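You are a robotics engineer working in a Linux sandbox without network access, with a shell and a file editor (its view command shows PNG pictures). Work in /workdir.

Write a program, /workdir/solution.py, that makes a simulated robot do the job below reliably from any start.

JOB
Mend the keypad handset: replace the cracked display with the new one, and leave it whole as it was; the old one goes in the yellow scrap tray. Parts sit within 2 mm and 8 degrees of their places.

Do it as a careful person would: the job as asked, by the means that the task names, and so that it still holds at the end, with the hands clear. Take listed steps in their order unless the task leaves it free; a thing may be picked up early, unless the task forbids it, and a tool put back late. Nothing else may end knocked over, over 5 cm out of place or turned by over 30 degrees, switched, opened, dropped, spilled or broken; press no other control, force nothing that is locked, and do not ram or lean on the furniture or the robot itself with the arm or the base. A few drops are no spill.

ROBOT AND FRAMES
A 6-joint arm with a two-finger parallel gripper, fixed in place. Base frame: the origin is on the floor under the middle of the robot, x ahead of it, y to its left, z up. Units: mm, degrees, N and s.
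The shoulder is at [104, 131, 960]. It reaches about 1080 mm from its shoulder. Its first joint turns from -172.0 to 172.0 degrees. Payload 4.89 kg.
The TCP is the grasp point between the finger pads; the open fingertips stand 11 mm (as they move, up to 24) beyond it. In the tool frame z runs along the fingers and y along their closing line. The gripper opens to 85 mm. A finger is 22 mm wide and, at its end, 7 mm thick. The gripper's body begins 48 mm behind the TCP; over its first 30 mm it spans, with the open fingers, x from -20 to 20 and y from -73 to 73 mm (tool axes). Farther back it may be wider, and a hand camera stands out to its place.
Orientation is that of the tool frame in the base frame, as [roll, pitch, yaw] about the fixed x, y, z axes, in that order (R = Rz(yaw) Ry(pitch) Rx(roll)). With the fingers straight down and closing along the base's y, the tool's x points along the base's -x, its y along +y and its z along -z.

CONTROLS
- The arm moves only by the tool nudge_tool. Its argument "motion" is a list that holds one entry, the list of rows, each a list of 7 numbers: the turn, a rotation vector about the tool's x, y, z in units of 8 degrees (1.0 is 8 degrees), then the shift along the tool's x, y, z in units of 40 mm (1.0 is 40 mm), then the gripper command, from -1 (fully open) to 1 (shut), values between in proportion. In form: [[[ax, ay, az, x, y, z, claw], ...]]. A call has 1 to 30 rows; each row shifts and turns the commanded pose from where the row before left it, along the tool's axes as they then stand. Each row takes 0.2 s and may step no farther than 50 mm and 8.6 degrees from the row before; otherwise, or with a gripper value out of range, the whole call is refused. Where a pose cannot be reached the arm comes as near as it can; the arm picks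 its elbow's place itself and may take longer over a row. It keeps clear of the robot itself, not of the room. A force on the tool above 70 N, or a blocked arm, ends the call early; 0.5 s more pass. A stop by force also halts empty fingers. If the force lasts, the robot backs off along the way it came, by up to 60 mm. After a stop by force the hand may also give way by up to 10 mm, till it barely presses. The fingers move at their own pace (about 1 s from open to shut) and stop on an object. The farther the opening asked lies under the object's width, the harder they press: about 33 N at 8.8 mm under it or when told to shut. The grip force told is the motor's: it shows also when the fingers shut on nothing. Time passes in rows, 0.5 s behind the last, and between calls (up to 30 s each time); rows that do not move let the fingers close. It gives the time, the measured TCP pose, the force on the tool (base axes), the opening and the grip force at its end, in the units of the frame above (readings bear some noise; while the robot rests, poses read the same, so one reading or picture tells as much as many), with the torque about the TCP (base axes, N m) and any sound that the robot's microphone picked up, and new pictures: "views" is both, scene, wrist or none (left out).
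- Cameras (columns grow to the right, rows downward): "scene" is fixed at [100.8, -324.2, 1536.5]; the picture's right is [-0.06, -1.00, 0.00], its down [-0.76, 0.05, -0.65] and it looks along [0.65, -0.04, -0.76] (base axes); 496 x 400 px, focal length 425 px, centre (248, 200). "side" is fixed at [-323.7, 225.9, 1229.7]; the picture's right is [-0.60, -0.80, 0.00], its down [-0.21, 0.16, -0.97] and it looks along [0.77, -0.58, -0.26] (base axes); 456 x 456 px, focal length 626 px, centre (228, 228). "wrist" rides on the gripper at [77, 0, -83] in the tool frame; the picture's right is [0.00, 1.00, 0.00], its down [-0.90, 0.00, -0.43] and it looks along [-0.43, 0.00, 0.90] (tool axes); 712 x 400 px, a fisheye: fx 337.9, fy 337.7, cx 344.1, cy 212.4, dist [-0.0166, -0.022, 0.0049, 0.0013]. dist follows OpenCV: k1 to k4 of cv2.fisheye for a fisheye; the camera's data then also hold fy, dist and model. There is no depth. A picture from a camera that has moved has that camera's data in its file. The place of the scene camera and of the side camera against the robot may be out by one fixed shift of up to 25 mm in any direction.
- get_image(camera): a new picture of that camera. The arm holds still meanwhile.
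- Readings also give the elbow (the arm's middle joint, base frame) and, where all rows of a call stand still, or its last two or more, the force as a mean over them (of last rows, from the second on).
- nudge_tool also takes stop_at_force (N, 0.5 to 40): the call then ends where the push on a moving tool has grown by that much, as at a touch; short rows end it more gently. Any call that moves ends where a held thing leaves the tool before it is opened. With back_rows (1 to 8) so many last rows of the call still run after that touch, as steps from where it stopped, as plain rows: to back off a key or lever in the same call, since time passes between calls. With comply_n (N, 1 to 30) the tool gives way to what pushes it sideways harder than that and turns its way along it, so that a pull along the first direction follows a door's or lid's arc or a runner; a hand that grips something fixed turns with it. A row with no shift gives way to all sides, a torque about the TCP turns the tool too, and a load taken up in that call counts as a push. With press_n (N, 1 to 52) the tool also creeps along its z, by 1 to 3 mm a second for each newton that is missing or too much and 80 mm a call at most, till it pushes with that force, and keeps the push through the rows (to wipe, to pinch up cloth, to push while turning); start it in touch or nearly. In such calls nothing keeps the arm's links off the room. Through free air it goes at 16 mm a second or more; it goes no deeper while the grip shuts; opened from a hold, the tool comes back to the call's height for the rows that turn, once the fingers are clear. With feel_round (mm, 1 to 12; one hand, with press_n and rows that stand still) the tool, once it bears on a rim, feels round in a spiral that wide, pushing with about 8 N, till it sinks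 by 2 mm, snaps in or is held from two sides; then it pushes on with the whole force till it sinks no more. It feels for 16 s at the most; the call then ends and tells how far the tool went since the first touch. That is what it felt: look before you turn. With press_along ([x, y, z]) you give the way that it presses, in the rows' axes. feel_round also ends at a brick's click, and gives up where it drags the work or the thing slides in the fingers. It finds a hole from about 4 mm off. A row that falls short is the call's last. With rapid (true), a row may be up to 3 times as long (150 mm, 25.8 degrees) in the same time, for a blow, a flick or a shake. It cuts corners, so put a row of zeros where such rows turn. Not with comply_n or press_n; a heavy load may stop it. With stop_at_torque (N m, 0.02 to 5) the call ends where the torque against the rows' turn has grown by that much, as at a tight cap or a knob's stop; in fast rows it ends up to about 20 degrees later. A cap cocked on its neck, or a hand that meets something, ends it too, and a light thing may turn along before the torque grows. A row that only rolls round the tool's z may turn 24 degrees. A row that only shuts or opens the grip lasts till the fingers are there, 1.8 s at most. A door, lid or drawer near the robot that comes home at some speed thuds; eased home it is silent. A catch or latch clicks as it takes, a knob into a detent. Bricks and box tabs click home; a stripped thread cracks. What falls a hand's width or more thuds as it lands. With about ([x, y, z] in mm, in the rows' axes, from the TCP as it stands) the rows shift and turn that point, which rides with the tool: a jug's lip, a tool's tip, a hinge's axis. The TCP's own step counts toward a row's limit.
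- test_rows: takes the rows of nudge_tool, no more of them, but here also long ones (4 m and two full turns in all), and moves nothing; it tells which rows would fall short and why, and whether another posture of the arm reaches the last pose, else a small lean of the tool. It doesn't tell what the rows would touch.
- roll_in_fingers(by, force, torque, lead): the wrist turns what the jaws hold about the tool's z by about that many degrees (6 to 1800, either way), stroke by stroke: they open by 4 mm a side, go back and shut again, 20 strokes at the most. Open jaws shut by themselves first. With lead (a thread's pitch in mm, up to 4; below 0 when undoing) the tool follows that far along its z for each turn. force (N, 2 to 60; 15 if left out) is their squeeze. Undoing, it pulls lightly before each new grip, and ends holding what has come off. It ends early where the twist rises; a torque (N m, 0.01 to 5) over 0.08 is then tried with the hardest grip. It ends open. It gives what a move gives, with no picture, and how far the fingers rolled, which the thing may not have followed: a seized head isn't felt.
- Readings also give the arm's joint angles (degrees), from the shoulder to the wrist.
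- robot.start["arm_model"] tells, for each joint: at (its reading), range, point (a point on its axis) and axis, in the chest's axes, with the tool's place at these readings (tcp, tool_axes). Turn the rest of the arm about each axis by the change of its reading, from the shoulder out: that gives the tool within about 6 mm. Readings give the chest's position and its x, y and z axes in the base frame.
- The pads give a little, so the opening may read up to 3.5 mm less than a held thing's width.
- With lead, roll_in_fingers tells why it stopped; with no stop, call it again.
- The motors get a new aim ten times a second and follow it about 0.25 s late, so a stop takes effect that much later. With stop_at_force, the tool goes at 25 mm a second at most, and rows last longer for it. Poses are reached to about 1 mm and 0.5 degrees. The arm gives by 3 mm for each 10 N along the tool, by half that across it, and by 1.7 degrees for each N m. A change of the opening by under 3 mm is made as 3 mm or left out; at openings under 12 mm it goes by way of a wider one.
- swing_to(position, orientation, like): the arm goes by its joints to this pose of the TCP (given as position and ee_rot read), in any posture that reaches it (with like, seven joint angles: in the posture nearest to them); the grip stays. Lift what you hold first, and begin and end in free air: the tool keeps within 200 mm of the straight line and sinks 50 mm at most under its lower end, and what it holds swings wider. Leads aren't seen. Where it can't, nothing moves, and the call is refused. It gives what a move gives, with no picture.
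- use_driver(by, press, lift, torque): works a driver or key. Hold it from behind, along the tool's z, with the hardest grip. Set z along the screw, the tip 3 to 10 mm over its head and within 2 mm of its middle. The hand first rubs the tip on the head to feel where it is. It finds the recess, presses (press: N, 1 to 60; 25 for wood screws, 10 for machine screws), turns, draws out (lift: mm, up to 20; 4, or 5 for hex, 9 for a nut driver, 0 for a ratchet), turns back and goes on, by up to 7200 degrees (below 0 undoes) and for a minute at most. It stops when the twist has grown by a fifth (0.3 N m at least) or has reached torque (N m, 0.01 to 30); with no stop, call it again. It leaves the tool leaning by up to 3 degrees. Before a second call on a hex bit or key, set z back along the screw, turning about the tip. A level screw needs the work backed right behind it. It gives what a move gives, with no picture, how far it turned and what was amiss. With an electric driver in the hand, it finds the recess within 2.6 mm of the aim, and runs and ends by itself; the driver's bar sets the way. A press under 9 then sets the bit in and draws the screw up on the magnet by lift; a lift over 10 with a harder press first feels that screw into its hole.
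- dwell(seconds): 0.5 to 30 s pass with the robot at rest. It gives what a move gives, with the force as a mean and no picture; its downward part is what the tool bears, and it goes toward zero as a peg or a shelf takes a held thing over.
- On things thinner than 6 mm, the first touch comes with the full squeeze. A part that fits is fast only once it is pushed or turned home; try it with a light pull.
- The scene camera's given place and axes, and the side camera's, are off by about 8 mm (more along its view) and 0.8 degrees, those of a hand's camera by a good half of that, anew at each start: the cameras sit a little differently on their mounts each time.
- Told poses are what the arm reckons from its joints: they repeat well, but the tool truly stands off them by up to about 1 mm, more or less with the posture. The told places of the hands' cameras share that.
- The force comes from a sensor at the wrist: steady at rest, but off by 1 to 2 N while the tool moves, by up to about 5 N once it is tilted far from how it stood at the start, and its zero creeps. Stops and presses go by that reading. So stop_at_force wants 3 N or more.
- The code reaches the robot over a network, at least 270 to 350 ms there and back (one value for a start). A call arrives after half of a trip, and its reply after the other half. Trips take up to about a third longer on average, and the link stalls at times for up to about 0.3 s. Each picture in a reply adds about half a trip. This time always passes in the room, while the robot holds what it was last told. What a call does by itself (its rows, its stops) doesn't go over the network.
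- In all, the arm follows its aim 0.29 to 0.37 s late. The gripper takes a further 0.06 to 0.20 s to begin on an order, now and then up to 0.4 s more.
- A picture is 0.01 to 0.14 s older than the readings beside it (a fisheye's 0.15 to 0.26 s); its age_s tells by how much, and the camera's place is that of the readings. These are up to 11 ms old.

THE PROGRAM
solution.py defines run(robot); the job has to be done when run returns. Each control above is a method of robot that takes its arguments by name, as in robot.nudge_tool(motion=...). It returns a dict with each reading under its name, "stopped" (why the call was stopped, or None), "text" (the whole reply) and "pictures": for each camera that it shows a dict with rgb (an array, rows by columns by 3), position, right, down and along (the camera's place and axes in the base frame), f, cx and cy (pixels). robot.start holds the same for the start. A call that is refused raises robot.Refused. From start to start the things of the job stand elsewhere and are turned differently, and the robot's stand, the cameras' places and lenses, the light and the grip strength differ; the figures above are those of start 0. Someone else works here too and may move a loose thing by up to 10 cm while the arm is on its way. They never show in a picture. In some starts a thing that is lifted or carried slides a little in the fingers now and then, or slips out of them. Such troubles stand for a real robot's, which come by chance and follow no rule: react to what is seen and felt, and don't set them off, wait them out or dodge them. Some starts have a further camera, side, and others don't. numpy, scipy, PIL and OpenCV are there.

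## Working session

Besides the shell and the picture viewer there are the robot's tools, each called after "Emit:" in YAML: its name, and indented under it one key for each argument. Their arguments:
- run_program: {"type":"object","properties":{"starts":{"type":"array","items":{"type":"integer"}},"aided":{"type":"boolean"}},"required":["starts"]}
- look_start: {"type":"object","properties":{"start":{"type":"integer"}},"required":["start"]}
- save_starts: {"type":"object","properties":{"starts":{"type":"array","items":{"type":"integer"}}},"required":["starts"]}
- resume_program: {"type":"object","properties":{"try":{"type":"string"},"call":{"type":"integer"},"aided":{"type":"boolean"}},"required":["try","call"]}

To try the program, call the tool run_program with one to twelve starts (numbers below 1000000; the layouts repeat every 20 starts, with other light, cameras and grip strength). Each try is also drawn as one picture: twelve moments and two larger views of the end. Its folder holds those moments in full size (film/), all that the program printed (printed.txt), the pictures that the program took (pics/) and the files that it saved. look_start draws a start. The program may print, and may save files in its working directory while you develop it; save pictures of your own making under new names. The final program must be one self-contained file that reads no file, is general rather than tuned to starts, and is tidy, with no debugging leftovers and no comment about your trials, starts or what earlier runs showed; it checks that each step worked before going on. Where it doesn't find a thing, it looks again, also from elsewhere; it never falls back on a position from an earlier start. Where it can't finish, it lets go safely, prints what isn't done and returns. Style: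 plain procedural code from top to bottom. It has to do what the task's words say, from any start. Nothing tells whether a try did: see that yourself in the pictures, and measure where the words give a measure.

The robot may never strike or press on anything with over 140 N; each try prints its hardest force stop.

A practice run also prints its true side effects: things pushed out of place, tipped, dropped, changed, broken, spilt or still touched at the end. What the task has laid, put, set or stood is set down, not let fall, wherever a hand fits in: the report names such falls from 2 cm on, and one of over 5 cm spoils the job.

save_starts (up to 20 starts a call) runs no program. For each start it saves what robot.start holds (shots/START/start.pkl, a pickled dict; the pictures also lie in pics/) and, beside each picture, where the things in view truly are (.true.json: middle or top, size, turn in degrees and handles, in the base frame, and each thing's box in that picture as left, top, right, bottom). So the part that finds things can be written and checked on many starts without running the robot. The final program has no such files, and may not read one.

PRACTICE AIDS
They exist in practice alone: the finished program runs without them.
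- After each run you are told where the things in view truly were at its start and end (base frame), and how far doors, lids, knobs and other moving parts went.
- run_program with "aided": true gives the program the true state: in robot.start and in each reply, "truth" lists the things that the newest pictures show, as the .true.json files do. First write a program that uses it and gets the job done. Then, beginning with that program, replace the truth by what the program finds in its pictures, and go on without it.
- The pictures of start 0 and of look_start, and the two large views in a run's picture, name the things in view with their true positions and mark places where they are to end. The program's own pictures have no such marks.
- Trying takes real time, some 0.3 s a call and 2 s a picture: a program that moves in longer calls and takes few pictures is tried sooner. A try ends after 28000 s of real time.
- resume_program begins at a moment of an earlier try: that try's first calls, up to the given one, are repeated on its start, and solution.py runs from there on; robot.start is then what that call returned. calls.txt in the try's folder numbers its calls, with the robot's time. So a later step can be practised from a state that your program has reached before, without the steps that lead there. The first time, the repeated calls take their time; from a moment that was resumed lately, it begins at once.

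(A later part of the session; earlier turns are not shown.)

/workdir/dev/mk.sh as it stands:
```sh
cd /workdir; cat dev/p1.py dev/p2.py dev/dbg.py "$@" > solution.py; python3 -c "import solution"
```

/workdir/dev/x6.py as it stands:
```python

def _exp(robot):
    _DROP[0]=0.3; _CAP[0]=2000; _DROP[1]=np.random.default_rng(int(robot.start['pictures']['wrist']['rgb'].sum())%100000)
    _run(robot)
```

```bash
cd /workdir && cat dev/p1.py
```

```text
"""Swap the cracked display of the keypad handset for the new one.

Lengths are in mm and angles in degrees. Poses are 4 x 4 matrices. A part's frame lies in the middle of its foot, with
x toward the keypad and z up; the jig's frame lies in the middle of the handset's board.
"""
import cv2
import numpy as np
from scipy.ndimage import binary_propagation, gaussian_filter1d
from scipy.optimize import least_squares
from scipy.spatial.transform import Rotation

now = {}  # the robot, its last reply, its commanded pose, the camera's true mount and where the things are


# ---------------------------------------------------------------- geometry

def frame(place=(0, 0, 0), turn=(0, 0, 0)):
    pose = np.eye(4)
    pose[:3, :3] = Rotation.from_euler('xyz', turn, degrees=True).as_matrix()
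    pose[:3, 3] = place
    return pose


def apply(pose, points):
    return points @ pose[:3, :3].T + pose[:3, 3]


def seen_from(origin, pose):
    return np.linalg.inv(origin) @ pose


def apart(one, other):
    return np.linalg.norm((one - other)[:3, 3])


def turn_of(pose):
    return Rotation.from_matrix(pose[:3, :3]).as_rotvec(degrees=True)


def yaw(pose):
    return np.degrees(np.arctan2(pose[1, 0], pose[0, 0]))


def tilt(pose):
    return np.degrees(np.arccos(min(1.0, abs(pose[2, 2]))))


def wrap(angle):
    return (angle + 180) % 360 - 180


def level(pose, height=None):
    return frame([*pose[:2, 3], pose[2, 3] if height is None else height], [0, 0, yaw(pose)])


def raised(pose, by):
    return frame([0, 0, by]) @ pose


def tip(gap):
    """How far the fingertips stand beyond the TCP at this opening."""
    return np.sqrt(57.15 ** 2 - (gap / 2 - 6) ** 2) - 33.4


def outline(back, front, half, top, tint, foot=None, corner=1.0, sides='fbs', hole=False, step=2.0):
    """Edge points of a rectangle (front, back, sides): place, outward normal, the tint that fades outward, layer.

    With a foot, the top edge (layer 1) counts where the wall faces away from the camera, else the foot (layer -1).
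    """
    xs = np.linspace(back + corner, front - corner, max(2, int((front - back - 2 * corner) / step) + 1))
    ys = np.linspace(corner - half, half - corner, max(2, int(2 * (half - corner) / step) + 1))
    rim = [(x, side * half, 0, side) for side in (1, -1) for x in xs if 's' in sides]
    rim += [(front, y, 1, 0) for y in ys if 'f' in sides] + [(back, y, -1, 0) for y in ys if 'b' in sides]
    out = -1 if hole else 1
    layers = [(top, 0)] if foot is None else [(top, 1), (foot, -1)]
    return np.array([(x, y, z, out * a, out * b, 0, *tint, layer) for z, layer in layers for x, y, a, b in rim])


# ---------------------------------------------------------------- the things of the job

LIGHT = np.array([0.33, 0.34, 0.33])
PALE = np.array([0.8, -0.1, 0.3])
RED = np.array([1.0, -1.3, 0.3])
GREEN = np.array([-0.8, 1.3, -0.5])
WARM = np.array([0.8, 0.2, -1.0])
ANY = np.zeros(3)  # no tint: any change of colour counts

JIG = np.vstack([outline(-84.9, 84.9, 54.9, -15, -GREEN, foot=-21, corner=9, step=4),
                 outline(56, 67.1, 17.5, -1.4, WARM, foot=-15, corner=1.5, sides='fs'),
                 outline(-67.1, -56, 17.5, -1.4, WARM, foot=-15, corner=1.5, sides='bs')])
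COVER = np.vstack([outline(-55.8, 55.8, 24.05, 8.6, RED, foot=0, corner=9),
                   outline(-44.8, -1.05, 16.87, 8.6, RED, foot=7.9, corner=2, hole=True),
                   outline(9.35, 47.7, 18.2, 8.6, RED, foot=7.9, corner=2, hole=True)])
WINDOW = np.vstack([outline(-20.95, 20.95, 16.0, 1.55, LIGHT),
                    outline(-24.15, 24.15, 19.2, 1.55, -LIGHT, foot=0.9, corner=2)])
BEZEL = np.vstack([outline(-25.7, 25.7, 20.8, 5, PALE, foot=2, corner=1.5),
                   outline(-20.4, 20.4, 15.2, 5.3, PALE, foot=4.2, hole=True)])
RIMS = [outline(-25.6, 25.6, 20.7, 5.5, PALE, foot=1.5, corner=1.5, sides=sides) for sides in ('fb', 's')]
DISPLAY = np.vstack([outline(-21.95, 21.95, 17.05, 3.5, ANY, corner=1.5), outline(-20.43, 17.44, 15.44, 3.5, -LIGHT),
                     outline(18.37, 21.77, 10.95, 3.6, WARM, step=1)])
TRAY = outline(-45, 45, 60, 18, WARM + RED / 2, foot=5, corner=10, step=3)
HANDSET = np.vstack([JIG, COVER])
GLAZED = WINDOW + 5 * np.eye(10)[2]  # the bezel with the window in it is measured by the window's sharper edges

# sure: least agreement of a find; seat: how far along the board; hold: height of the fingertips over the foot;
# squeeze: by how much the opening asked lies under the width
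THINGS = {
    'jig': dict(edges=JIG, sure=0.6),
    'tray': dict(edges=TRAY, sure=0.7),
    'cover': dict(edges=COVER, sure=0.68, size=(112, 48, 8.6), seat=0, hold=1.5, squeeze=9),
    'glazed bezel': dict(edges=GLAZED, sure=0.68, size=(51.2, 41.4, 6.6), seat=-23, hold=1.0, squeeze=7.5),
    'bezel': dict(edges=BEZEL, sure=0.68, size=(51.2, 41.4, 6), seat=-23, hold=1.0, squeeze=7.5),
    'window': dict(edges=WINDOW, sure=0.68, size=(48.4, 38.4, 1.6), hold=-0.7, squeeze=3.5),
    'new display': dict(edges=DISPLAY, sure=0.64, size=(44, 34, 3.5), seat=-23, hold=-0.2, squeeze=4.5),
    'cracked display': dict(edges=DISPLAY, sure=0.64, size=(44, 34, 3.5), seat=-23, hold=-0.2, squeeze=4.5),
}
SLANT = 25  # upright fingertips ride up on the thin window, so the hand takes it aslant, by their corners
BAR = (4.15, 10.4)  # the middle and the width of the bar between the cover's openings
ONE_WAY = ('cover', 'new display', 'cracked display')  # the others look the same when turned half round
FREEDOM = {'jig': (0.01, 0.01), 'tray': (2.0, 0.01)}  # how far their height and lean may give in a fit
LEANS = [(0, 0)] + [(a * x, a * y) for a in (20, 40) for x, y in ((1, 0), (-1, 0), (0, 1), (0, -1))]
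PLATE, MAT = -14.0, -22.1  # heights over the board: of the jig's plate and of the mat
VIEW, SURVEY = 50, 235  # heights of the TCP over the board when looking
# blocks (x, y, length, width, top): the plate, the clamps, the handset and its keys; the tray's floor and walls
BLOCKS = {'jig': [(0, 0, 172, 112, PLATE), (0, 0, 137, 38, -1.4), (0, 0, 114, 50, 0), (28.5, 0, 42, 40, 9)],
          'tray': [(0, 0, 90, 120, 3.5), (43, 0, 6, 122, 18), (-43, 0, 6, 122, 18), (0, 58, 92, 6, 18), (0, -58, 92, 6, 18)]}
HAND = frame(turn=[180, 0, 0])  # the tool over a part, with the camera on its keypad side
AXIS, REACH = np.array([60.0, 0.0]), 905  # the arm's first axis, and how far from it the tool can point straight down


# ---------------------------------------------------------------- seeing

def view_of(picture, reply=None):
    """A picture with its camera's pose; one from the wrist also has the hand's state."""
    told = np.eye(4)
    told[:3, :3] = Rotation.from_matrix(np.array([picture[key] for key in ('right', 'down', 'along')]).T).as_matrix()
    told[:3, 3] = picture['position']
    view = dict(picture, rgb=picture['rgb'].astype(np.float32), told=told)
    if reply is not None:
        view.update(tool=frame(reply['position'], reply['ee_rot']), gap=reply['finger_gap'])
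    return view


def camera(view):
    return view['told'] @ now['mount'] if 'tool' in view else view['told']


def project(view, points):
    eye = camera(view)
    x, y, z = np.moveaxis((points - eye[:3, 3]) @ eye[:3, :3], -1, 0)
    if 'dist' in view:
        radius = np.hypot(x, y) + 1e-9
        angle = np.arctan2(radius, z)
        scale = angle * np.polyval([*view['dist'][::-1], 1], np.minimum(angle, 1.3) ** 2) / radius
    else:
        scale = 1 / np.maximum(z, 1e-3)
    return np.stack([view['cx'] + view['f'] * scale * x, view['cy'] + view.get('fy', view['f']) * scale * y], -1)


def sample(view, pixels):
    pixels = np.clip(pixels, -9, 9999).astype(np.float32)
    return cv2.remap(view['rgb'], pixels[..., 0], pixels[..., 1], cv2.INTER_CUBIC)


def in_sight(view, points):
    """Which points lie in the wrist picture and not behind a finger."""
    u, v = np.moveaxis(project(view, points), -1, 0)
    rows, columns = view['rgb'].shape[:2]
    clear = (u > 4) & (u < columns - 5) & (v > 4) & (v < rows - 5) & (np.hypot(u - view['cx'], v - view['cy']) < 335)
    eye = seen_from(view['tool'], camera(view))[:3, 3]
    rays = apply(np.linalg.inv(view['tool']), points) - eye + 1e-9
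    pad, end = view['gap'] / 2, tip(view['gap'])
    for box in (((-12, pad - 0.8, -60), (12, pad + 8.5, end + 0.8)), ((-9, pad, -60), (9, pad + 17, end - 7)),
                ((-20, pad + 3, -60), (20, pad + 50, end - 33))):
        for side in (1, -1):
            a, b = ((np.array(corner) * (1, side, 1) - eye) / rays for corner in box)
            enters = np.minimum(a, b).max(-1)
            clear &= (enters > np.maximum(a, b).min(-1)) | (enters > 1)
    return clear


def plane(pose, half_x, half_y, height=0.0, step=1.0):
    """A grid of points on a plane of the pose's frame, indexed by x and then y."""
    x, y = np.meshgrid(np.arange(-half_x, half_x + 1e-6, step), np.arange(-half_y, half_y + 1e-6, step), indexing='ij')
    return apply(pose, np.stack([x, y, np.full_like(x, height)], -1))


def is_green(rgb):
    return (rgb[..., 1] > 1.3 * rgb[..., 0]) & (rgb[..., 1] > 1.12 * rgb[..., 2]) & (rgb[..., 1] > 35)


def match(view, edges, pose, reach):
    """For each edge point in sight: its index, the picture's edge within reach (pixels), its normal and a weight."""
    points, normals = apply(pose, edges[:, :3]), edges[:, 3:6] @ pose[:3, :3].T
    faces = ((camera(view)[:3, 3] - points) * normals).sum(1)
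    index = np.nonzero(in_sight(view, points) & (faces * edges[:, 9] <= 0))[0]
    if len(index) == 0:
        return index, np.zeros((0, 2)), np.zeros((0, 2)), np.zeros(0)
    points, normals = points[index], normals[index]
    pixels = project(view, points)
    along = project(view, points + 0.5 * np.cross(normals, pose[:3, 2])) - pixels
    along /= np.linalg.norm(along, axis=1)[:, None]
    across = along[:, ::-1] * (1, -1)
    across *= np.sign(((project(view, points + 0.5 * normals) - pixels) * across).sum(1))[:, None]
    steps = np.arange(-reach - 3, reach + 3.01, 0.25)
    line = pixels[:, None] + steps[:, None] * across[:, None]
    profile = sum(sample(view, line + shift * along[:, None]) for shift in range(-2, 3)) / 5
    slope, tints = -4 * gaussian_filter1d(profile, 2.5, axis=1, order=1), edges[index, None, 6:9]
    fall = np.where(tints.any(-1), (slope * tints).sum(-1), np.linalg.norm(slope, axis=-1))
    before, here, after, steps = fall[:, 11:-13], fall[:, 12:-12], fall[:, 13:-11], steps[12:-12]
    merit = np.where((here >= before) & (here > after) & (here > 1.5), here * np.exp(-0.5 * (steps / reach) ** 2), 0)
    best = np.arange(len(index)), merit.argmax(1)
    bend = np.minimum(before[best] - 2 * here[best] + after[best], -1e-6)
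    offset = steps[best[1]] + 0.125 * np.clip((before[best] - after[best]) / bend, -1, 1)
    return index, pixels + offset[:, None] * across, across, np.tanh(here[best] / 8) * (merit[best] > 0)


def misses(view, edges, pose, found, reach):
    """How far the edges lie off their matches, with the outliers damped."""
    index, pixels, across, weight = found
    return weight * np.arcsinh(((project(view, apply(pose, edges[index, :3])) - pixels) * across).sum(1) * 5 / reach)


def agreement(view, edges, pose):
    """The share of the edges that the picture shows where the pose puts them."""
    weight = match(view, edges, pose, 1)[3]
    return weight.sum() / max(len(weight), 0.4 * (edges[:, 9] >= 0).sum())


def pose_errors(change, views, edges, guess, found, reach, slack):
    pose = guess @ frame(change[:3], change[3:])
    return np.concatenate([misses(view, edges, pose, hits, reach) for view, hits in zip(views, found)] + [change / slack])


def fit(views, edges, guess, height=3.0, lean=3.0, reaches=(5, 3, 2, 2)):
    """The pose near the guess that suits the views best, and its agreement. Height and lean say how free those are."""
    slack = np.array([5, 5, height, lean, lean, 5])
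    change, pose = np.zeros(6), guess
    for reach in reaches:
        found = [match(view, edges, pose, reach) for view in views]
        change = least_squares(pose_errors, change, method='lm', max_nfev=70,
                               args=(views, edges, guess, found, reach, slack)).x
        pose = guess @ frame(change[:3], change[3:])
    return pose, min(agreement(view, edges, pose) for view in views)


def search(view, edges, centre, span, turn, count):
    """The likeliest poses of the edges in the centre's plane, within span and turn of it."""
    edges = edges[edges[:, 9] >= 0][::2]
    radius = int(np.hypot(edges[:, 0], edges[:, 1]).max()) + 2
    kinds, kind_of = np.unique(edges[:, [2, 6, 7, 8]], axis=0, return_inverse=True)
    falls = []
    for height, *tint in kinds:
        points = plane(centre, span + radius, span + radius, height)
        slopes = np.gradient(cv2.GaussianBlur(sample(view, project(view, points)), (0, 0), 0.7), axis=(0, 1))
        slope = slopes[0] + 1j * slopes[1]
        if any(tint):
            fall = -(slope @ tint) / (abs(slope @ tint) + 4)
        else:
            fall = (slope ** 2).sum(-1) / ((abs(slope) ** 2).sum(-1) + 30)
        falls.append((np.array([fall.real, fall.imag]) * in_sight(view, points)).astype(np.float32))
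    size = 2 * span + 1
    best, best_turn = np.full((size, size), -1e9), np.zeros((size, size))
    for angle in np.linspace(-turn, turn, 2 * int(turn * radius / 100) + 3):
        spin = frame(turn=[0, 0, angle])[:2, :2]
        score = np.zeros((size, size), np.float32)
        for edge, kind in zip(edges, kind_of.ravel()):
            i, j = np.round(spin @ edge[:2]).astype(int) + radius
            normal = complex(*spin @ edge[3:5]) ** (1 if edge[6:9].any() else 2)
            for fall, share in zip(falls[kind], (normal.real, normal.imag)):
                score += fall[i:i + size, j:j + size] * np.float32(share)
        best_turn[score > best] = angle
        best = np.maximum(best, score)
    poses = []
    for _ in range(count):
        i, j = np.unravel_index(best.argmax(), best.shape)
        poses.append(centre @ frame([i - span, j - span, 0], [0, 0, best_turn[i, j]]))
        best[max(0, i - 3):i + 4, max(0, j - 3):j + 4] = -1e9
    return poses


def cast(view, edges, centre, offset):
    """Where the edges of a thing that stands off the centre's plane appear on that plane."""
    eye, points = seen_from(centre, camera(view))[:3, 3], apply(offset, edges[:, :3])
    flat = points + (eye - points) * points[:, 2:] / (points - eye)[:, 2:]
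    return np.hstack([flat * (1, 1, 0), edges[:, 3:]])


def cracks(view, pose):
    """How much fine bright detail the glass of a display shows."""
    points = plane(pose @ frame([-2, 0, 0]), 13, 10, 3.5, 0.5)
    glass = cv2.GaussianBlur(sample(view, project(view, points)) @ LIGHT, (0, 0), 0.7)
    lines = cv2.morphologyEx(glass, cv2.MORPH_TOPHAT, np.ones((7, 7)))
    return np.percentile(lines * in_sight(view, points), 90)


def looks_like(name, view, pose):
    """Tell the two displays apart."""
    return 'display' not in name or (cracks(view, pose) > 6) == (name == 'cracked display')


def bare_mat(view, points):
    """Which points of a grid lie on the empty mat or just beside it; its green rails show as dark lines."""
    rgb = cv2.GaussianBlur(sample(view, project(view, points)), (0, 0), 0.8)
    seen = in_sight(view, points)
    green = is_green(rgb) & seen
    patches = cv2.findContours(green.astype(np.uint8), cv2.RETR_EXTERNAL, cv2.CHAIN_APPROX_SIMPLE)[0]
    mat = np.zeros(green.shape, np.uint8)
    if patches:
        cv2.fillConvexPoly(mat, cv2.convexHull(max(patches, key=cv2.contourArea)), 1)
    shade = cv2.morphologyEx(np.log(np.maximum(rgb[..., 1], 0) + 10), cv2.MORPH_OPEN, np.ones((5, 5)))
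    dark = cv2.morphologyEx(shade, cv2.MORPH_BLACKHAT, np.ones((9, 9)))
    lines = binary_propagation(dark > 0.15, np.ones((3, 3)), mask=dark > 0.06)
    return np.where(cv2.erode(mat, np.ones((13, 13))), green & ~lines, seen & cv2.dilate(mat, np.ones((29, 29))))


def red_shapes(view):
    """Rough poses of what looks like the cover on the green mat, the likeliest first."""
    eye = camera(view)[:3, 3]
    points = plane(frame([0, 0, 750]), 1100, 1100, step=2)
    rgb = sample(view, project(view, points))
    red = (rgb[..., 0] > 1.6 * rgb[..., 1:].max(-1)) & (rgb[..., 0] > 50)
    red = cv2.morphologyEx(red.astype(np.uint8), cv2.MORPH_CLOSE, np.ones((5, 5)))
    green, shapes = is_green(rgb), []
    for contour in cv2.findContours(red, cv2.RETR_EXTERNAL, cv2.CHAIN_APPROX_NONE)[0]:
        middle, sides, angle = cv2.minAreaRect(contour)
        length = 2 * max(sides)
        if 70 < length < 170 and 1.6 < max(sides) / (min(sides) + 1) < 3:
            around = np.zeros_like(red)
            cv2.circle(around, (int(middle[0]), int(middle[1])), int(max(sides)), 1, int(max(sides) / 3))
            place = eye + (points[int(middle[1]), int(middle[0])] - eye) * 117 / length - (0, 0, 7)
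            shapes.append((green[around > 0].mean(), frame(place, [0, 0, 90 * (sides[0] > sides[1]) - angle])))
    return [pose for share, pose in sorted(shapes, key=lambda shape: -shape[0]) if share > 0.3]
```

```bash
cd /workdir && cat dev/p2.py | head -330
```

```text
def locate(name, view, centres, span, turn, count=4, leans=((0, 0),)):
    """Poses of what looks like the thing, within span and turn of the centres and at about one of the leans.

    The likeliest comes first.
    """
    thing, guesses, finds = THINGS[name], list(centres), []
    for centre in map(level, centres):
        for lean in [frame(turn=[*lean, 0]) for lean in leans]:
            edges = cast(view, thing['edges'], centre, lean) if tilt(lean) else thing['edges']
            guesses += [pose @ lean for pose in search(view, edges, centre, span, turn, count)]
    for guess in guesses:
        pose, share = fit([view], thing['edges'], guess, *FREEDOM.get(name, (6.0, 5.0)))
        rests = name in FREEDOM or -9 < pose[2, 3] - ground(plane(pose, 6, 6, step=6), name).min() < 30
        if name not in ONE_WAY and abs(wrap(yaw(pose) - yaw(centres[0]))) > 90:
            pose = pose @ frame(turn=[0, 0, 180])
        if share > thing['sure'] and rests and looks_like(name, view, pose):
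            finds.append((share, pose))
    return [pose for _, pose in sorted(finds, key=lambda find: -find[0])]


def unhidden(name, view):
    """The edges of the jig or the tray that the held part leaves in sight."""
    edges = THINGS[name]['edges']
    if now['held'] is None:
        return edges
    length, width, height = THINGS[now['part']]['size']
    part = view['tool'] @ now['held'] @ frame([0, 0, height / 2])
    x, y = np.abs(cast(view, edges, part, seen_from(part, now[name]))[:, :2]).T
    return edges[(x > length / 2 + 8) | (y > width / 2 + 3)]


def follow(name, views):
    """Bring the place of the tray, or of the jig and all on its mat, up to date; False if the views don't show it."""
    pose, share = fit(views, unhidden(name, views[-1]), now[name], *FREEDOM[name])
    poses = [pose] if share > THINGS[name]['sure'] else locate(name, views[-1], [now[name]], 120, 45)
    if not poses:
        return False
    change = level(poses[0], now[name][2, 3]) @ np.linalg.inv(now[name])
    now.update({other: change @ now[other] for other in (THINGS if name == 'jig' else [name]) if other in now})
    return True


# ---------------------------------------------------------------- moving

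def tool():
    return frame(now['reply']['position'], now['reply']['ee_rot'])


def send(rows, **options):
    """Run the rows (turn, shift) with the grip as it is set; False if the call was stopped."""
    motion = [[float(value) for value in (*np.divide(turn, 8), *np.divide(shift, 40), now['claw'])] for turn, shift in rows]
    reply = now['reply'] = now['robot'].nudge_tool(motion=[motion], **options)
    fell_short = apart(tool(), now['aim']) > 6 and np.linalg.norm(reply['contact_force']) < 8
    if reply['stopped'] or fell_short or 'comply_n' in options:
        now['aim'] = tool()
    now['heard'] += ''.join(line for line in reply['text'].splitlines() if 'heard' in line)
    return not reply['stopped']


def wrist_angle(pose):
    """About what the last joint reads at this pose; it cannot pass from 180 to -180."""
    x, y = pose[:2, 3] - AXIS
    return wrap(np.degrees(np.arctan2(y, x)) + 168 - yaw(pose))


def travel(poses, **options):
    """Lead the tool through the poses, one a row; False if it was stopped."""
    for first in range(0, len(poses), 30):
        path = [now['aim']] + poses[first:first + 30]
        steps = [seen_from(before, after) for before, after in zip(path, path[1:])]
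        now['aim'] = path[-1]
        if not send([(turn_of(step), step[:3, 3]) for step in steps], **options):
            return False
    return True


def path(start, target, step):
    """Poses along the straight way, at most step mm and 8 degrees apart, turning the way that the wrist can."""
    turn = wrap(yaw(target) - yaw(start))
    turn += 360 * round((wrist_angle(start) - wrist_angle(target) - turn) / 360)
    lean = turn_of(target @ np.linalg.inv(frame(turn=[0, 0, turn]) @ start))
    count = int(max(apart(start, target) / step, (abs(turn) + np.linalg.norm(lean)) / 8)) + 1
    poses = []
    for share in np.arange(1, count + 1) / count:
        pose = frame(start[:3, 3] + share * (target - start)[:3, 3], [0, 0, share * turn])
        pose[:3, :3] = Rotation.from_rotvec(share * lean, degrees=True).as_matrix() @ pose[:3, :3] @ start[:3, :3]
        poses.append(pose)
    return poses


def move(target, step=40.0, **options):
    return travel(path(now['aim'], target, step), **options)


def settle(target, within):
    """Go to the target until the readings agree sideways; a small change of height wakes the joints for each try."""
    move(target, 10, stop_at_force=6)
    for attempt in range(10):
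        if np.abs((tool() - target)[:2, 3]).max() <= within:
            return
        now['aim'] = frame(0.85 * (tool() - now['aim'])[:3, 3] * (1, 1, 0)) @ now['aim']
        move(raised(target, 1.2 * (attempt % 2 == 0)))


def open_to(gap, **options):
    now['claw'] = 1 - 2 * gap / 85
    travel([now['aim']], **options)


def board():
    return now['jig'][2, 3]


def rise(height):
    """Straight up, till the TCP is at least that high over the board."""
    if now['aim'][2, 3] < board() + height - 1:
        move(raised(now['aim'], board() + height - now['aim'][2, 3]), 20)


def over(pose, height, turn=0):
    """The tool pointing down over a pose, along it either way round, whichever turns the wrist less."""
    ways = [level(pose, board() + height) @ frame(turn=[0, 0, way]) @ HAND for way in (0, 180)]
    return min(ways, key=lambda way: abs(wrist_angle(way))) @ frame(turn=[0, 0, turn])


def distance_out(points):
    return np.linalg.norm(points[..., :2] - AXIS, axis=-1)


def look(pose=None):
    """A wrist view from here, or with the empty hand open from that pose or as near to it as the arm reaches."""
    if pose is not None:
        rise(VIEW)
        now['claw'] = -1
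        reach = REACH - (pose[2, 3] - board() - VIEW) / 5
        move(frame([*(pose[:2, 3] - AXIS) * min(0, reach / distance_out(pose[:3, 3]) - 1), 0]) @ pose)
    now['view'] = view_of(now['robot'].get_image(camera='wrist')['pictures']['wrist'], now['reply'])
    return now['view']


def survey(side=0):
    """A view of the whole mat from above."""
    return look(over(now['jig'], SURVEY) @ frame([45, side, 0]))


# ---------------------------------------------------------------- finding the handset and the camera's true mount

def rough_handsets():
    """Guesses of the handset's pose: from the pictures of the start, then from new ones taken around the robot."""
    for name, picture in sorted(now['robot'].start['pictures'].items()):
        yield from red_shapes(view_of(picture, now['robot'].start if name == 'wrist' else None))
    height = now['robot'].start['position'][2] + 80
    for bearing in (-30, -60, 0, 30, 60):
        move(raised(now['aim'], height - now['aim'][2, 3]))
        move(frame([*AXIS, height], [0, 0, bearing]) @ frame([480, 0, 0], [0, 0, 180]) @ HAND)
        yield from red_shapes(look())
        yield from red_shapes(view_of(now['robot'].get_image(camera='scene')['pictures']['scene']))


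def whole_handset(view, centre, span):
    """The pose of the closed handset in one view, and its agreement."""
    guesses = [search(view, HANDSET, centre @ frame(turn=[0, 0, way]), span, 8, 1)[0] for way in (0, 180)]
    return max((fit([view], HANDSET, guess, 20, 2) for guess in guesses), key=lambda result: result[1])


def mount_errors(change, views, mount, jig, found, touched):
    """Views from above can't tell a higher camera from a lower jig, so one of the two is held: the jig once touched."""
    now['mount'] = mount @ frame(change[:3], change[3:6])
    pose = jig @ frame(change[6:9], [0, 0, change[9]])
    held = change[8] if touched else views[0]['told'][2, :3] @ now['mount'][:3, 3]
    errors = [misses(view, HANDSET, pose, hits, 2) for view, hits in zip(views, found)]
    return np.concatenate([*errors, change / [5, 5, 5, 1, 1, 1, 20, 20, 20, 5], [100 * held]])


def fit_mount(views, found, touched):
    """Solve for the camera's mount and the jig's pose together; gives the worst view's agreement."""
    for _ in range(3):
        mount, jig = now['mount'], now['jig']
        change = least_squares(mount_errors, np.zeros(10), method='lm', args=(views, mount, jig, found, touched)).x
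        now['mount'] = mount @ frame(change[:3], change[3:6])
        now['jig'] = jig @ frame(change[6:9], [0, 0, change[9]])
        found = [match(view, HANDSET, now['jig'], 2) for view in views]
    return min(agreement(view, HANDSET, now['jig']) for view in views)


def calibrate(rough):
    """Learn the camera's mount from views around the handset, and their height from a touch on the jig's plate."""
    now.update(jig=rough, mount=np.eye(4))
    rise(SURVEY)
    view = survey()
    guesses = [rough] + red_shapes(view)[:1]
    pose, share = max((whole_handset(view, guess, 40) for guess in guesses), key=lambda result: result[1])
    if share < 0.65:
        return False
    now['jig'] = level(pose)
    views, found = [view], [match(view, HANDSET, pose, 2)]
    for side, height, turn in ((70, 80, 0), (-70, 80, 0), (0, 55, 80), (0, 55, -80), (0, 55, 0)):
        views.append(look(over(now['jig'], height, turn) @ frame([0, side, 0])))
        pose = whole_handset(views[-1], level(pose), 15)[0]
        found.append(match(views[-1], HANDSET, pose, 2))
    if fit_mount(views, found, False) < 0.65:
        return False
    open_to(62)
    move(over(now['jig'], PLATE + tip(62) + 22), 10, stop_at_force=4)
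    touched = not move(over(now['jig'], PLATE + tip(62) - 25), 1.5, stop_at_force=4)
    gap = now['reply']['finger_gap']
    error = apply(tool(), np.array([[0, side * gap / 2, tip(gap)] for side in (1, -1)]))[:, 2].min() - PLATE - board()
    found = [match(view, HANDSET, now['jig'], 2) for view in views]
    now['jig'] = raised(now['jig'], error)
    rise(VIEW)
    return touched and abs(error) < 20 and fit_mount(views, found, True) > 0.65


# ---------------------------------------------------------------- finding the parts and their places

def sightings(name):
    """Poses of what looks like the thing on and beside the mat, seen from above and then from either side."""
    given = []
    for side in (0, 130, -130):
        view, most = survey(side), len(given) + 3
        follow('jig', [view])
        centres = [frame([*now['jig'][:2, 3], board() + height], [0, 0, yaw(now.get(name, now['jig']))])
                   for height in ([MAT] if name == 'tray' else [MAT + 4, 3])]
        for pose in locate(name, view, centres, 290, 180, 8):
            by_mat = is_green(sample(view, project(view, plane(level(pose), 75, 75, step=5)))).mean() > 0.08
            if by_mat and len(given) < most and all(apart(level(pose, 0), other) > 12 for other in given):
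                given.append(level(pose, 0))
                yield level(pose, board() + MAT) if name == 'tray' else pose


def find(name):
    pose = next(sightings(name), None)
    if pose is None:
        raise RuntimeError('the %s was not found' % name)
    now[name] = pose


def lies_on(pose, height, within=1.2):
    return abs(pose[2, 3] - board() - height) < within and tilt(pose) < 2


def measure(name, guess, turns):
    """Measure where a part lies, flat or leaning, from two close views of the guess; False if they don't show it."""
    thing, views = THINGS[name], [look(over(guess, VIEW, turn)) for turn in turns]
    if apart(now['jig'], guess) < 70:
        follow('jig', views)
    fits = []
    for span, count, leans in ((25, 4, [(0, 0)]), (60, 2, LEANS)):
        poses = [pose for view in views for pose in locate(name, view, [guess], span, 25, count, leans)[:1]]
        fits += [fit(views, thing['edges'], pose, 5, 5, (8, 5, 3, 2, 2)) for pose in poses]
        pose, share = max(fits, key=lambda result: result[1], default=(None, 0))
        if share > thing['sure'] and tilt(pose) < 8:
            break
    if share < thing['sure'] - 0.12:
        return False
    now[name] = level(pose, board() + MAT) if lies_on(pose, MAT) else pose
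    if name == 'glazed bezel' and min(max(agreement(view, rim, pose) for view in views) for rim in RIMS) < 0.25:
        now.update(stack=['bezel', 'window'], bezel=pose, window=pose @ frame([0, 0, 5]))
        inspect('bezel')
        raise RuntimeError('the window has left the bezel')
    return True


def inspect(name):
    """Measure a part where it was last, or else wherever it is sighted; if need be from other sides, against glare."""
    for turns in ((60, 0), (-75, -25)):
        if measure(name, now[name], turns) or any(measure(name, guess, turns) for guess in sightings(name)):
            return
    raise RuntimeError('the %s was not found' % name)


def other_parts(name):
    return [other for other in ['cover', *now['stack'], 'new display', 'cracked display'] if other != name and other in now]


def ground(points, name):
    """How high the things of the job, without this part, reach at these points."""
    blocks = [(now[thing] @ frame([x, y, 0]), size) for thing in BLOCKS if thing in now for x, y, *size in BLOCKS[thing]]
    blocks += [(now[other], np.add(THINGS[other]['size'], (2, 2, 0))) for other in other_parts(name)]
    heights = np.full(points.shape[:-1], board() + MAT)
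    for pose, (length, width, top) in blocks:
        x, y, _ = np.moveaxis(np.abs(apply(np.linalg.inv(level(pose)), points)), -1, 0)
        heights = np.where((x < length / 2) & (y < width / 2), np.maximum(heights, pose[2, 3] + top), heights)
    return heights


def map_mat():
    view = survey()
    follow('jig', [view])
    follow('tray', [view])
    now['bare'] = bare_mat(view, plane(now['jig'], 280, 280, MAT))


def free_spot(name, avoid=()):
    """A pose on the bare mat with room for the part and the fingers, near the jig but clear of the poses to avoid."""
    points, free = plane(now['jig'], 280, 280, MAT), now['bare'].copy()
    for other in other_parts(name):
        x, y, _ = np.moveaxis(np.abs(apply(np.linalg.inv(now[other]), points)), -1, 0)
        free &= (x > 14) | (y > THINGS[other]['size'][1] / 2 + 14)
    for pose in avoid:
        free &= np.linalg.norm((points - pose[:3, 3])[..., :2], axis=-1) > 48
    length, width = THINGS[name]['size'][0] / 2, THINGS[name]['size'][1] / 2
    for margin in (7, 4, 2):
        x, y = np.abs(np.mgrid[-70:71, -70:71]) - margin
        room = (x <= length) & (y <= width) | (x <= 11) & (y <= width + 15) | (y <= 11) & (x <= min(length, 26) + 12)
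        spots = []
        for turn, shape in ((0, room), (90, room.T)):
            fits = cv2.erode(free, shape.astype(np.uint8), borderValue=0).astype(bool) & (distance_out(points) < REACH)
            ways = np.linalg.norm(apply(np.linalg.inv(now['jig']), points[fits]) * (2, 1, 0), axis=1) + turn
            spots += [(way, turn, *place) for way, place in zip(ways, points[fits])]
        if spots:
            _, turn, *place = min(spots)
            ways = [frame(place, [0, 0, yaw(now['jig']) + way]) for way in (turn, -turn)]
            return min(ways, key=lambda way: abs(wrist_angle(way @ HAND)))
    raise RuntimeError('the mat has no room for the ' + name)


def seat_of(name):
    return level(now['bezel'], board() + 5) if name == 'window' else now['jig'] @ frame([THINGS[name]['seat'], 0, 0])


def tray_spot(name):
    """A pose on the tray's floor: in its middle, or nearer to the robot and leaning if that is out of reach."""
    spots = [now['tray'] @ frame([x, y, 3.5]) for x in (0, -12, 12) for y in (0, -20, 20)]
    spot = min(spots, key=lambda pose: max(distance_out(pose[:3, 3]), REACH))
    spot = over(spot, spot[2, 3] - board()) @ HAND
    x, y = (spot[:2, 3] - AXIS) / distance_out(spot[:3, 3])
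    lean = np.arcsin(np.clip((distance_out(spot[:3, 3]) - REACH - 8) / 230, 0, 0.5))
```

```bash
cd /workdir && cat dev/p2.py | tail -n +331; cat dev/dbg.py
```

```text
    spot[:3, :3] = Rotation.from_rotvec(lean * np.array([y, -x, 0])).as_matrix() @ spot[:3, :3]
    return raised(spot, 28 * np.sin(lean))


def is_aside(name):
    return lies_on(now[name], MAT, 2) and lies_handy(name)


def is_seated(name):
    off = seen_from(seat_of(name), now[name])
    height, lean = (1.1, 1.8) if name == 'window' else (0.8, 1.3)
    in_place = np.abs(off[:2, 3]).max() < 1.1 and abs(off[2, 3]) < height and tilt(off) < lean and abs(yaw(off)) < 2
    return in_place and (name != 'cover' or 'snap' in now['heard'])


# ---------------------------------------------------------------- handling the parts

def fingertips(hand, gap):
    """Points on the ends of both fingers."""
    return np.array([plane(hand @ frame([0, side * (gap / 2 + 4), 0]), 11, 3.5, tip(gap)) for side in (1, -1)])


def grip_at(name, way, turn=0, shift=0.0, rough=False):
    """A grip across the part or (turned by 90) along it, shifted from its middle, with the camera on one way's side.

    It tells by how much the surroundings keep the fingers too high, the tool's pose, the width gripped, and the pose
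    that a flat part would have in that grip. Along the cover, the fingers take the bar between its openings. A rough
    grip stands as upright as it can and reaches deeper.
    """
    thing, pose = THINGS[name], now[name] if tilt(now[name]) > 3 else level(now[name])
    length, width = thing['size'][:2] if turn == 0 else thing['size'][1::-1]
    middle, width = BAR if name == 'cover' and turn else (0, width)
    place = frame([middle, 0, 0], [0, 0, turn]) @ frame([shift * length, 0, 0], [0, 0, way])
    pose = pose @ place
    pitch = np.arctan2(pose[2, 0], pose[2, 2]) if rough and name != 'window' else 0
    pose = pose @ frame(turn=[0, np.degrees(pitch), 0])
    slant = frame(turn=[0, -SLANT, 0]) @ frame([11, 0, 0]) if name == 'window' else np.eye(4)
    hand = pose @ frame([0, 0, thing['hold'] - 2 * rough]) @ slant @ frame([0, 0, tip(width)]) @ HAND
    tips = np.concatenate([fingertips(hand, width), fingertips(hand, width + 9)])
    lift = max(0.0, (ground(tips, name) - tips[..., 2]).max() - 0.9)
    part = raised(pose @ np.linalg.inv(place), -(0.5 + abs(shift)) * length * abs(np.sin(pitch)))
    return dict(blocked=max(0.0, lift - 2 * rough), hand=raised(hand, lift), width=width, part=part, turn=turn, shift=shift)


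def lies_handy(name):
    """Whether a part lies nearly flat with room at its sides, so that it can be gripped well enough to be seated."""
    blocked = max(grip_at(name, way)['blocked'] for way in (0, 180))
    return tilt(now[name]) < 10 and blocked < 0.6 and len(now['misses'][name]) < 2


def strain(hand):
    """How hard a pose is for the arm: by the turn of its wrist, and much more so if it is out of reach."""
    beyond = distance_out(apply(hand, np.array([0, 0, -230]))) - REACH
    return (wrist_angle(hand) / 180) ** 2 + max(0.0, beyond) / 10


def best_grip(name, goal):
    """The plain grip, or else the best one on a part that lies awkwardly; those like grips that missed count less."""
    if lies_handy(name):
        grips = [grip_at(name, way) for way in (0, 180)]
    else:
        grips = [grip_at(name, way, turn, shift / 10, rough=True) for way in (0, 180) for turn in (0, 90)
                 for shift in ([0] if name == 'cover' and turn else range(-3, 4))]
    costs = []
    for grip in grips:
        missed = sum(max(0.4, 2.2 - 6 * abs(grip['shift'] - was['shift']))
                     for was in now['misses'][name] if was['turn'] == grip['turn'])
        arm = max(strain(grip['hand']), strain(goal @ seen_from(grip['part'], grip['hand'])))
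        costs.append(grip['blocked'] + tilt(grip['hand']) / 15 + 2 * abs(grip['shift']) + grip['turn'] / 300 + missed + arm / 2)
    return grips[np.argmin(costs)]


def gripping():
    return now['held'] is not None and now['reply']['grasp_force'] > 4


def holding():
    return gripping() and abs(now['reply']['finger_gap'] - now['width']) < 1.6


def hold_at(pose):
    """The tool's pose that puts the held part at this pose."""
    return pose @ np.linalg.inv(now['held'])


def let_go(name):
    if now['held'] is not None:
        pose = tool() @ now['held']
        now[name] = level(pose, pose[2, 3] if gripping() else ground(pose[:3, 3], name))
    now['held'] = None
    open_to(now['width'] + 9)
    move(now['aim'] @ frame([0, 0, -12]), 4)
    rise(VIEW)


def pick(name, goal):
    """Grip the part and lift it a little; False if the hand doesn't hold it then."""
    if is_seated(name):
        now[name] = level(now[name], seat_of(name)[2, 3])
    grip = best_grip(name, goal)
    now['width'], target = grip['width'], grip['hand']
    before = target @ frame([0, 0, -11])
    move(raised(before, board() + VIEW - before[2, 3]))
    open_to(now['width'] + 9)
    for _ in range(2):
        settle(before, 0.5)
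        move(target, 1.5, stop_at_force=4)
        short = -seen_from(target, tool())[2, 3]
        if short < 1.0:
            break
    if short < min(2.5, THINGS[name]['size'][2]):
        open_to(now['width'] - THINGS[name]['squeeze'], comply_n=2)
        now.update(held=seen_from(tool(), grip['part']), part=name)
    if holding():
        move(raised(now['aim'], 5), 1.5)
    now['misses'][name] = [] if holding() else now['misses'][name] + [grip]
    if not holding():
        let_go(name)
    return holding()


def clearance(name, hand):
    """By how much the hand has to rise at this pose to graze over everything, the rails on the mat included."""
    length, width, _ = THINGS[name]['size']
    points = np.concatenate([plane(hand @ now['held'], length / 2 + 4, width / 2 + 4, step=2).reshape(-1, 3),
                             fingertips(hand, now['width'] + 4).reshape(-1, 3)])
    return (np.maximum(ground(points, name), board() + MAT + 8) - points[:, 2]).max()


def low_way(name, goal, margin):
    """Poses that take the held part over the goal, low enough to survive a slip and by the handset's side."""
    ends = [seen_from(now['jig'], pose)[:2, 3] for pose in (now['aim'] @ now['held'], goal)]
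    inner, outer = sorted(ends, key=lambda end: abs(end[1]))
    stops = [goal]
    if abs(inner[1]) < 20 and abs(inner[0]) < 40 and abs(outer[1]) > 60:
        stops.insert(0, now['jig'] @ frame([inner[0], 60 * np.sign(outer[1]), 0]))
    hands = [now['aim']]
    for stop in stops:
        hands += path(hands[-1], hold_at(stop), 12)
    needs = np.array([hand[2, 3] + clearance(name, hand) + margin for hand in hands])
    index = np.arange(len(hands))
    heights = [(needs - 6 * np.maximum(abs(index - i) - 1, 0)).max() for i in index]
    return [raised(hand, height - hand[2, 3]) for hand, height in zip(hands, heights)]


def carry(name, goal):
    """Take the held part over the goal, higher if it meets something; False if it is lost or doesn't get there."""
    for margin in (6, 14, 22):
        if gripping():
            hands = low_way(name, goal, margin)
            if move(hands[0], 4) and travel(hands[1:], stop_at_force=5):
                return gripping()
    return False


def set_down(name, goal):
    """Carry the part to the goal, lower it till it bears, and let go.

    If the bezel slips, the fingers may catch its window, which is then laid well away from where the bezel may be.
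    """
    way = path(now['aim'], level(goal) @ HAND, 12)
    carry(name, goal)
    if name == 'glazed bezel' and gripping() and not holding():
        try:
            carry(name, free_spot('window', way))
        except RuntimeError as trouble:
            print('Note: %s.' % trouble)
    if gripping():
        move(raised(now['aim'], board() + MAT - 15 - (now['aim'] @ now['held'])[2, 3]), 1.2, stop_at_force=4)
    let_go(name)


def bring(name, holder, goal_of):
    """Carry the part over its goal in the jig or the tray, and follow that if it has been moved; False if that fails."""
    for _ in range(3):
        goal = goal_of(name)
        if not (carry(name, goal) and holding() and follow(holder, [look()])):
            return False
        if apart(goal, goal_of(name)) < 3:
            return True
    return False


def measure_held(name):
    """Bring the part's pose in the hand up to date from the last view; False if that doesn't show it there."""
    thing, view = THINGS[name], now['view']
    guess = view['tool'] @ now['held']
    fits = [fit([view], thing['edges'], pose, 1.0, 2.0, reaches) for reaches in ((3, 2, 2), (7, 4, 2, 2))
            for pose in [guess] + search(view, thing['edges'], guess, 10, 12, 2)]
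    pose, share = max(fits, key=lambda result: result[1])
    if share < thing['sure'] - 0.18:
        return False
    if abs(pose[2, 3] - guess[2, 3]) < 1.8:
        pose = fit([view], thing['edges'], raised(pose, guess[2, 3] - pose[2, 3]), 0.03, 2.0, (3, 2, 2))[0]
    now['held'] = seen_from(view['tool'], pose)
    return True


def line_up(name):
    """Hold the part just over its seat, measured against the jig in the same views; False if that fails."""
    if not (bring(name, 'jig', seat_of) and measure_held(name)):
        return False
    first = now['view']
    move(hold_at(raised(seat_of(name), 6)), 4, stop_at_force=4)
    if not (holding() and follow('jig', [first, look()]) and measure_held(name)):
        return False
    settle(hold_at(raised(seat_of(name), 4)), 0.2)
    return holding()


def touch_seat(name):
    """Lower the part till it or a fingertip bears; gives how high over the seat that is."""
    move(raised(now['aim'], seat_of(name)[2, 3] - 4 - (now['aim'] @ now['held'])[2, 3]), 1, stop_at_force=3)
    return min((tool() @ now['held'])[2, 3], fingertips(tool(), now['width'])[..., 2].min()) - seat_of(name)[2, 3]


def lay_in(name):
    """Set the part in its seat. If it bears on a rim, it is led round lightly till it drops; the cover is pushed home."""
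    high = touch_seat(name)
    for radius in (0.9, 1.3, 1.7):
        if high > (2.3 if name == 'cover' else 1.0) and holding():
            centre = raised(now['aim'], -1.6)
            circle = [centre @ frame([radius * np.cos(turn), radius * np.sin(turn), 0]) for turn in np.arange(12) * np.pi / 3]
            travel([centre, *circle, centre])
            high = touch_seat(name)
    if name == 'cover' and high < 2.6:
        now['heard'] = ''
        for depth in (14, 6):
            if 'snap' not in now['heard'] and holding():
                move(raised(now['aim'], -depth), 1, stop_at_force=30)
        move(raised(now['aim'], tool()[2, 3] - now['aim'][2, 3] - 1), 3)
    let_go(name)


# ---------------------------------------------------------------- the job

def put_aside(name):
    """Lay a part flat on the mat, with room at its sides."""
    for _ in range(8):
        mapped = not is_aside(name)
        if mapped:
            map_mat()
        inspect(name)
        if is_aside(name):
            return
        if mapped and pick(name, free_spot(name)):
            set_down(name, free_spot(name))
    raise RuntimeError('the %s could not be laid aside' % name)


def scrap():
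    """Lay the cracked display in the tray."""
    name = 'cracked display'
    for _ in range(8):
        inspect(name)
        if not follow('tray', [now['view']]):
            find('tray')
        x, y, z = seen_from(now['tray'], now[name])[:3, 3]
        if abs(x) < 32 and abs(y) < 47 and z < 7:
            return
        if pick(name, tray_spot(name)):
            set_down(name, tray_spot(name) if bring(name, 'tray', tray_spot) else now[name])
    raise RuntimeError('the cracked display could not be laid in the tray')


def install(name):
    """Put a part in its seat on the handset."""
    for _ in range(7):
        inspect(name)
        if is_seated(name):
            return
        if not lies_handy(name):
            put_aside(name)
        if pick(name, seat_of(name)):
            if line_up(name):
                lay_in(name)
            else:
                set_down(name, now[name])
    raise RuntimeError('the %s could not be seated' % name)


def mend():
    """Each step first looks whether it is needed, so the whole can be run again after a mishap; gives the outcome."""
    outcome = 'Done: the new display is in, the cover has snapped on and the cracked display lies in the tray.'
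    for name in ['cover'] + now['stack'][::-1]:
        put_aside(name)
    try:
        scrap()
    except RuntimeError as trouble:
        if ground(now['cracked display'][:3, 3], 'cracked display') > board() - 1:
            raise
        outcome = 'Not all done: the handset is mended, but %s.' % trouble
    for name in ['new display'] + now['stack']:
        install(name)
    now.update({'stack': ['glazed bezel'], 'glazed bezel': seat_of('glazed bezel')})
    install('cover')
    return outcome


def run(robot):
    now.clear()
    now.update(robot=robot, reply=robot.start, mount=np.eye(4), claw=-1, held=None, heard='',
               misses={name: [] for name in THINGS}, stack=['glazed bezel'])
    now['aim'] = tool()
    if not any(calibrate(rough) for rough in rough_handsets()):
        print('Not done: the handset was not found, so nothing was changed.')
        return
    now.update({name: seat_of(name) for name in ('cover', 'glazed bezel', 'cracked display')})
    for _ in range(5):
        try:
            for name in ('new display', 'tray'):
                if name not in now:
                    find(name)
            outcome = mend()
            break
        except (RuntimeError, robot.Refused) as trouble:
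            outcome = 'Not done: the handset is not mended, because %s.' % trouble
            now['aim'] = tool()
            if now['held'] is not None:
                set_down(now['part'], now[now['part']])
    rise(150)
    print(outcome)


# ======== development hooks
import pickle as _pk, time as _tm, traceback as _tb, builtins as _bi
np.set_printoptions(suppress=True,precision=2,linewidth=220)
def angles(pose): return Rotation.from_matrix(pose[:3, :3]).as_euler('xyz', degrees=True)
_LOG=[]; _SH=[]; _T={}; _N=[0]; _D=[0]; _ST={}
_NAMES={'cover':'red front cover','bezel':'white display bezel','glazed bezel':'white display bezel','cracked display':'cracked display','new display':'new display','window':'clear display window','upturned display':'cracked display'}
def _log(*x): _LOG.append('  '*_D[0]+' '.join(str(v) for v in x))
def _rel(T):
    R=seen_from(now['jig'],T); return f"{R[:3,3]} {angles(R)}"
def _state(): return _pk.loads(_pk.dumps({k:v for k,v in now.items() if k not in('robot','reply','view')}))
def _wrapf(name,after=None):
    f=globals()[name]
    def g(*a,**k):
        if name in ('pick','put_aside','scrap','install','find','lay_in','line_up','set_down'):
            _log('>',name,a[0] if a else '','call',_N[0],'t',now['reply']['time_s']); _ST[_N[0]]=_state()
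        _D[0]+=1
        try: r=f(*a,**k)
        except RuntimeError as e: _log('ERROR',name,e); raise
        finally: _D[0]-=1
        if after: after(r,*a,**k)
        return r
    globals()[name]=g
class _Rob:
    def __init__(s,r): s.r=r; s.start=r.start; s.Refused=r.Refused
    def nudge_tool(s,**k):
        r=s.r.nudge_tool(**k); _N[0]+=1
        if r['time_s']>_CAP[0]: raise KeyError('time cap')
        ex=[l[:60] for l in r['text'].split('\n') if not l.startswith(('time_s','position','ee_rot','contact_force','wrist_torque','finger_gap','grasp_force','joint','elbow','chest','mean force'))]
        ex=[l[:17] if 'the force on the tool ch' in l else l for l in ex]
        if ex or 'comply_n' in k or _VERB: _log('  #%d'%_N[0],r['position'],r['ee_rot'],'F',r['contact_force'],'gap',r['finger_gap'],r['grasp_force'],ex)
        return r
    def get_image(s,**k):
        r=s.r.get_image(**k); _N[0]+=1
        if k['camera']=='wrist':
            _SH.append(dict({q:now['reply'][q] for q in ('position','ee_rot','finger_gap')},pic=r['pictures']['wrist'],truth=r.get('truth'),tag='c%d'%_N[0],now=_state()))
        for t in r.get('truth') or []: _T[t['name']]=t
        return r
_VERB=False; _CAP=[1400]
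def _tr(name):
    t=_T.get(_NAMES.get(name)); return f"| true {t['centre']} {t['yaw']} {t['tilt']} est {now[name][:3,3]}" if t else ''
def _off(name,T=None):
    R=seen_from(now['jig']@frame([-23,0,5]) if name=='window' else seat_of(name),now[name] if T is None else T); return f"{R[:3,3]} {angles(R)}"
def _q(n):
    V=[view_of(s['pic'],s) for s in _SH[-2:]]
    return 'q '+str(np.array([agreement(v,THINGS[n]['edges'],now[n]) for v in V]))+(' rim '+str(np.array([agreement(v,r,now[n]) for r in RIMS for v in V])) if n=='glazed bezel' else '')+(' cr %.0f'%cracks(V[1],now[n]) if 'display' in n else '')
for _n,_a in dict(
    fit_mount=lambda r,*a:_log('mount',now['mount'][:3,3],angles(now['mount']),'jig',now['jig'][:3,3],round(yaw(now['jig']),2),'q',round(r,2)),
    measure=lambda r,n,g,t:_log('measure',n,'v%d'%(len(_SH)-1),*((_off(n),_q(n),_tr(n),'jig',now['jig'][:2,3],round(yaw(now['jig']),1)) if r else ('NOT SEEN at',_rel(g),_tr(n)))),inspect=None,best_grip=lambda r,n,g:(_log('grip: blocked %.1f'%r['blocked'],r['turn'],r['shift'],_rel(r['hand']@HAND),'wrist %.0f'%wrist_angle(r['hand'])) if n=='window' or not lies_handy(n) else None),
    find=lambda r,n:_log('found',n,_rel(now[n])),
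    free_spot=lambda r,*a:_log('spot',_rel(r)),
    measure_held=lambda r,n:_log('held',r,'v%d'%(len(_SH)-1),now['held'][:3,3],angles(now['held']@HAND),'q %.2f'%agreement(now['view'],THINGS[n]['edges'],now['view']['tool']@now['held'])),
    touch_seat=lambda r,n:_log('touch',_off(n,tool()@now['held'])),
    pick=lambda r,*a:(_log('picked',now['held'][:3,3]) if r else _log('PICK FAILED')),line_up=lambda r,*a:(None if r else _log('LINE-UP FAILED')),
    carry=lambda r,*a:(None if r else _log('LOST')),follow=lambda r,n,v:(None if r else _log('not followed',n)),
    calibrate=lambda r,*a:(None if r else _log('CALIBRATION FAILED')),
    put_aside=None,scrap=None,install=None,set_down=None,lay_in=None).items():
    if _n in globals(): _wrapf(_n,_a)
_DROP=[0.0,np.random.default_rng(0),False]
_travel,_carry=travel,carry
def travel(poses,**k):
    if _DROP[2] and len(poses)>5 and k and _DROP[1].random()<_DROP[0]:
        i=int(_DROP[1].integers(1,len(poses)-1)); _DROP[2]=False; _travel(poses[:i],**k); c=now['claw']
        _log('SIMULATED DROP at',_rel(tool()@now['held'])); open_to(now['width']+6); now['claw']=c; _travel([now['aim']]); _travel(poses[i:i+1]); return False
    return _travel(poses,**k)
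def carry(*a):
    _DROP[2]=True
    try: return _carry(*a)
    finally: _DROP[2]=False
_run=run
def print(*x): _log('PRINT',*x); _bi.print(*x)
def run(robot):
    t0=_tm.time()
    try: (_exp if '_exp' in globals() else _run)(_Rob(robot))
    except Exception: print(_tb.format_exc())
    _log('END calls',_N[0],'pics',len(_SH),'t',now['reply']['time_s'],'real',round(_tm.time()-t0),'cpu',round(_tm.process_time()))
    open('log.txt','w').write('\n'.join(_LOG)+'\n'); _pk.dump(_SH,open('shots.pkl','wb')); _pk.dump(_ST,open('states.pkl','wb'))
```

```bash
cd /workdir && cp dev/p1.py dev/p1_c.py && cp dev/p2.py dev/p2_c.py && sh dev/mk.sh dev/x6.py
```

```text
(no output)
```

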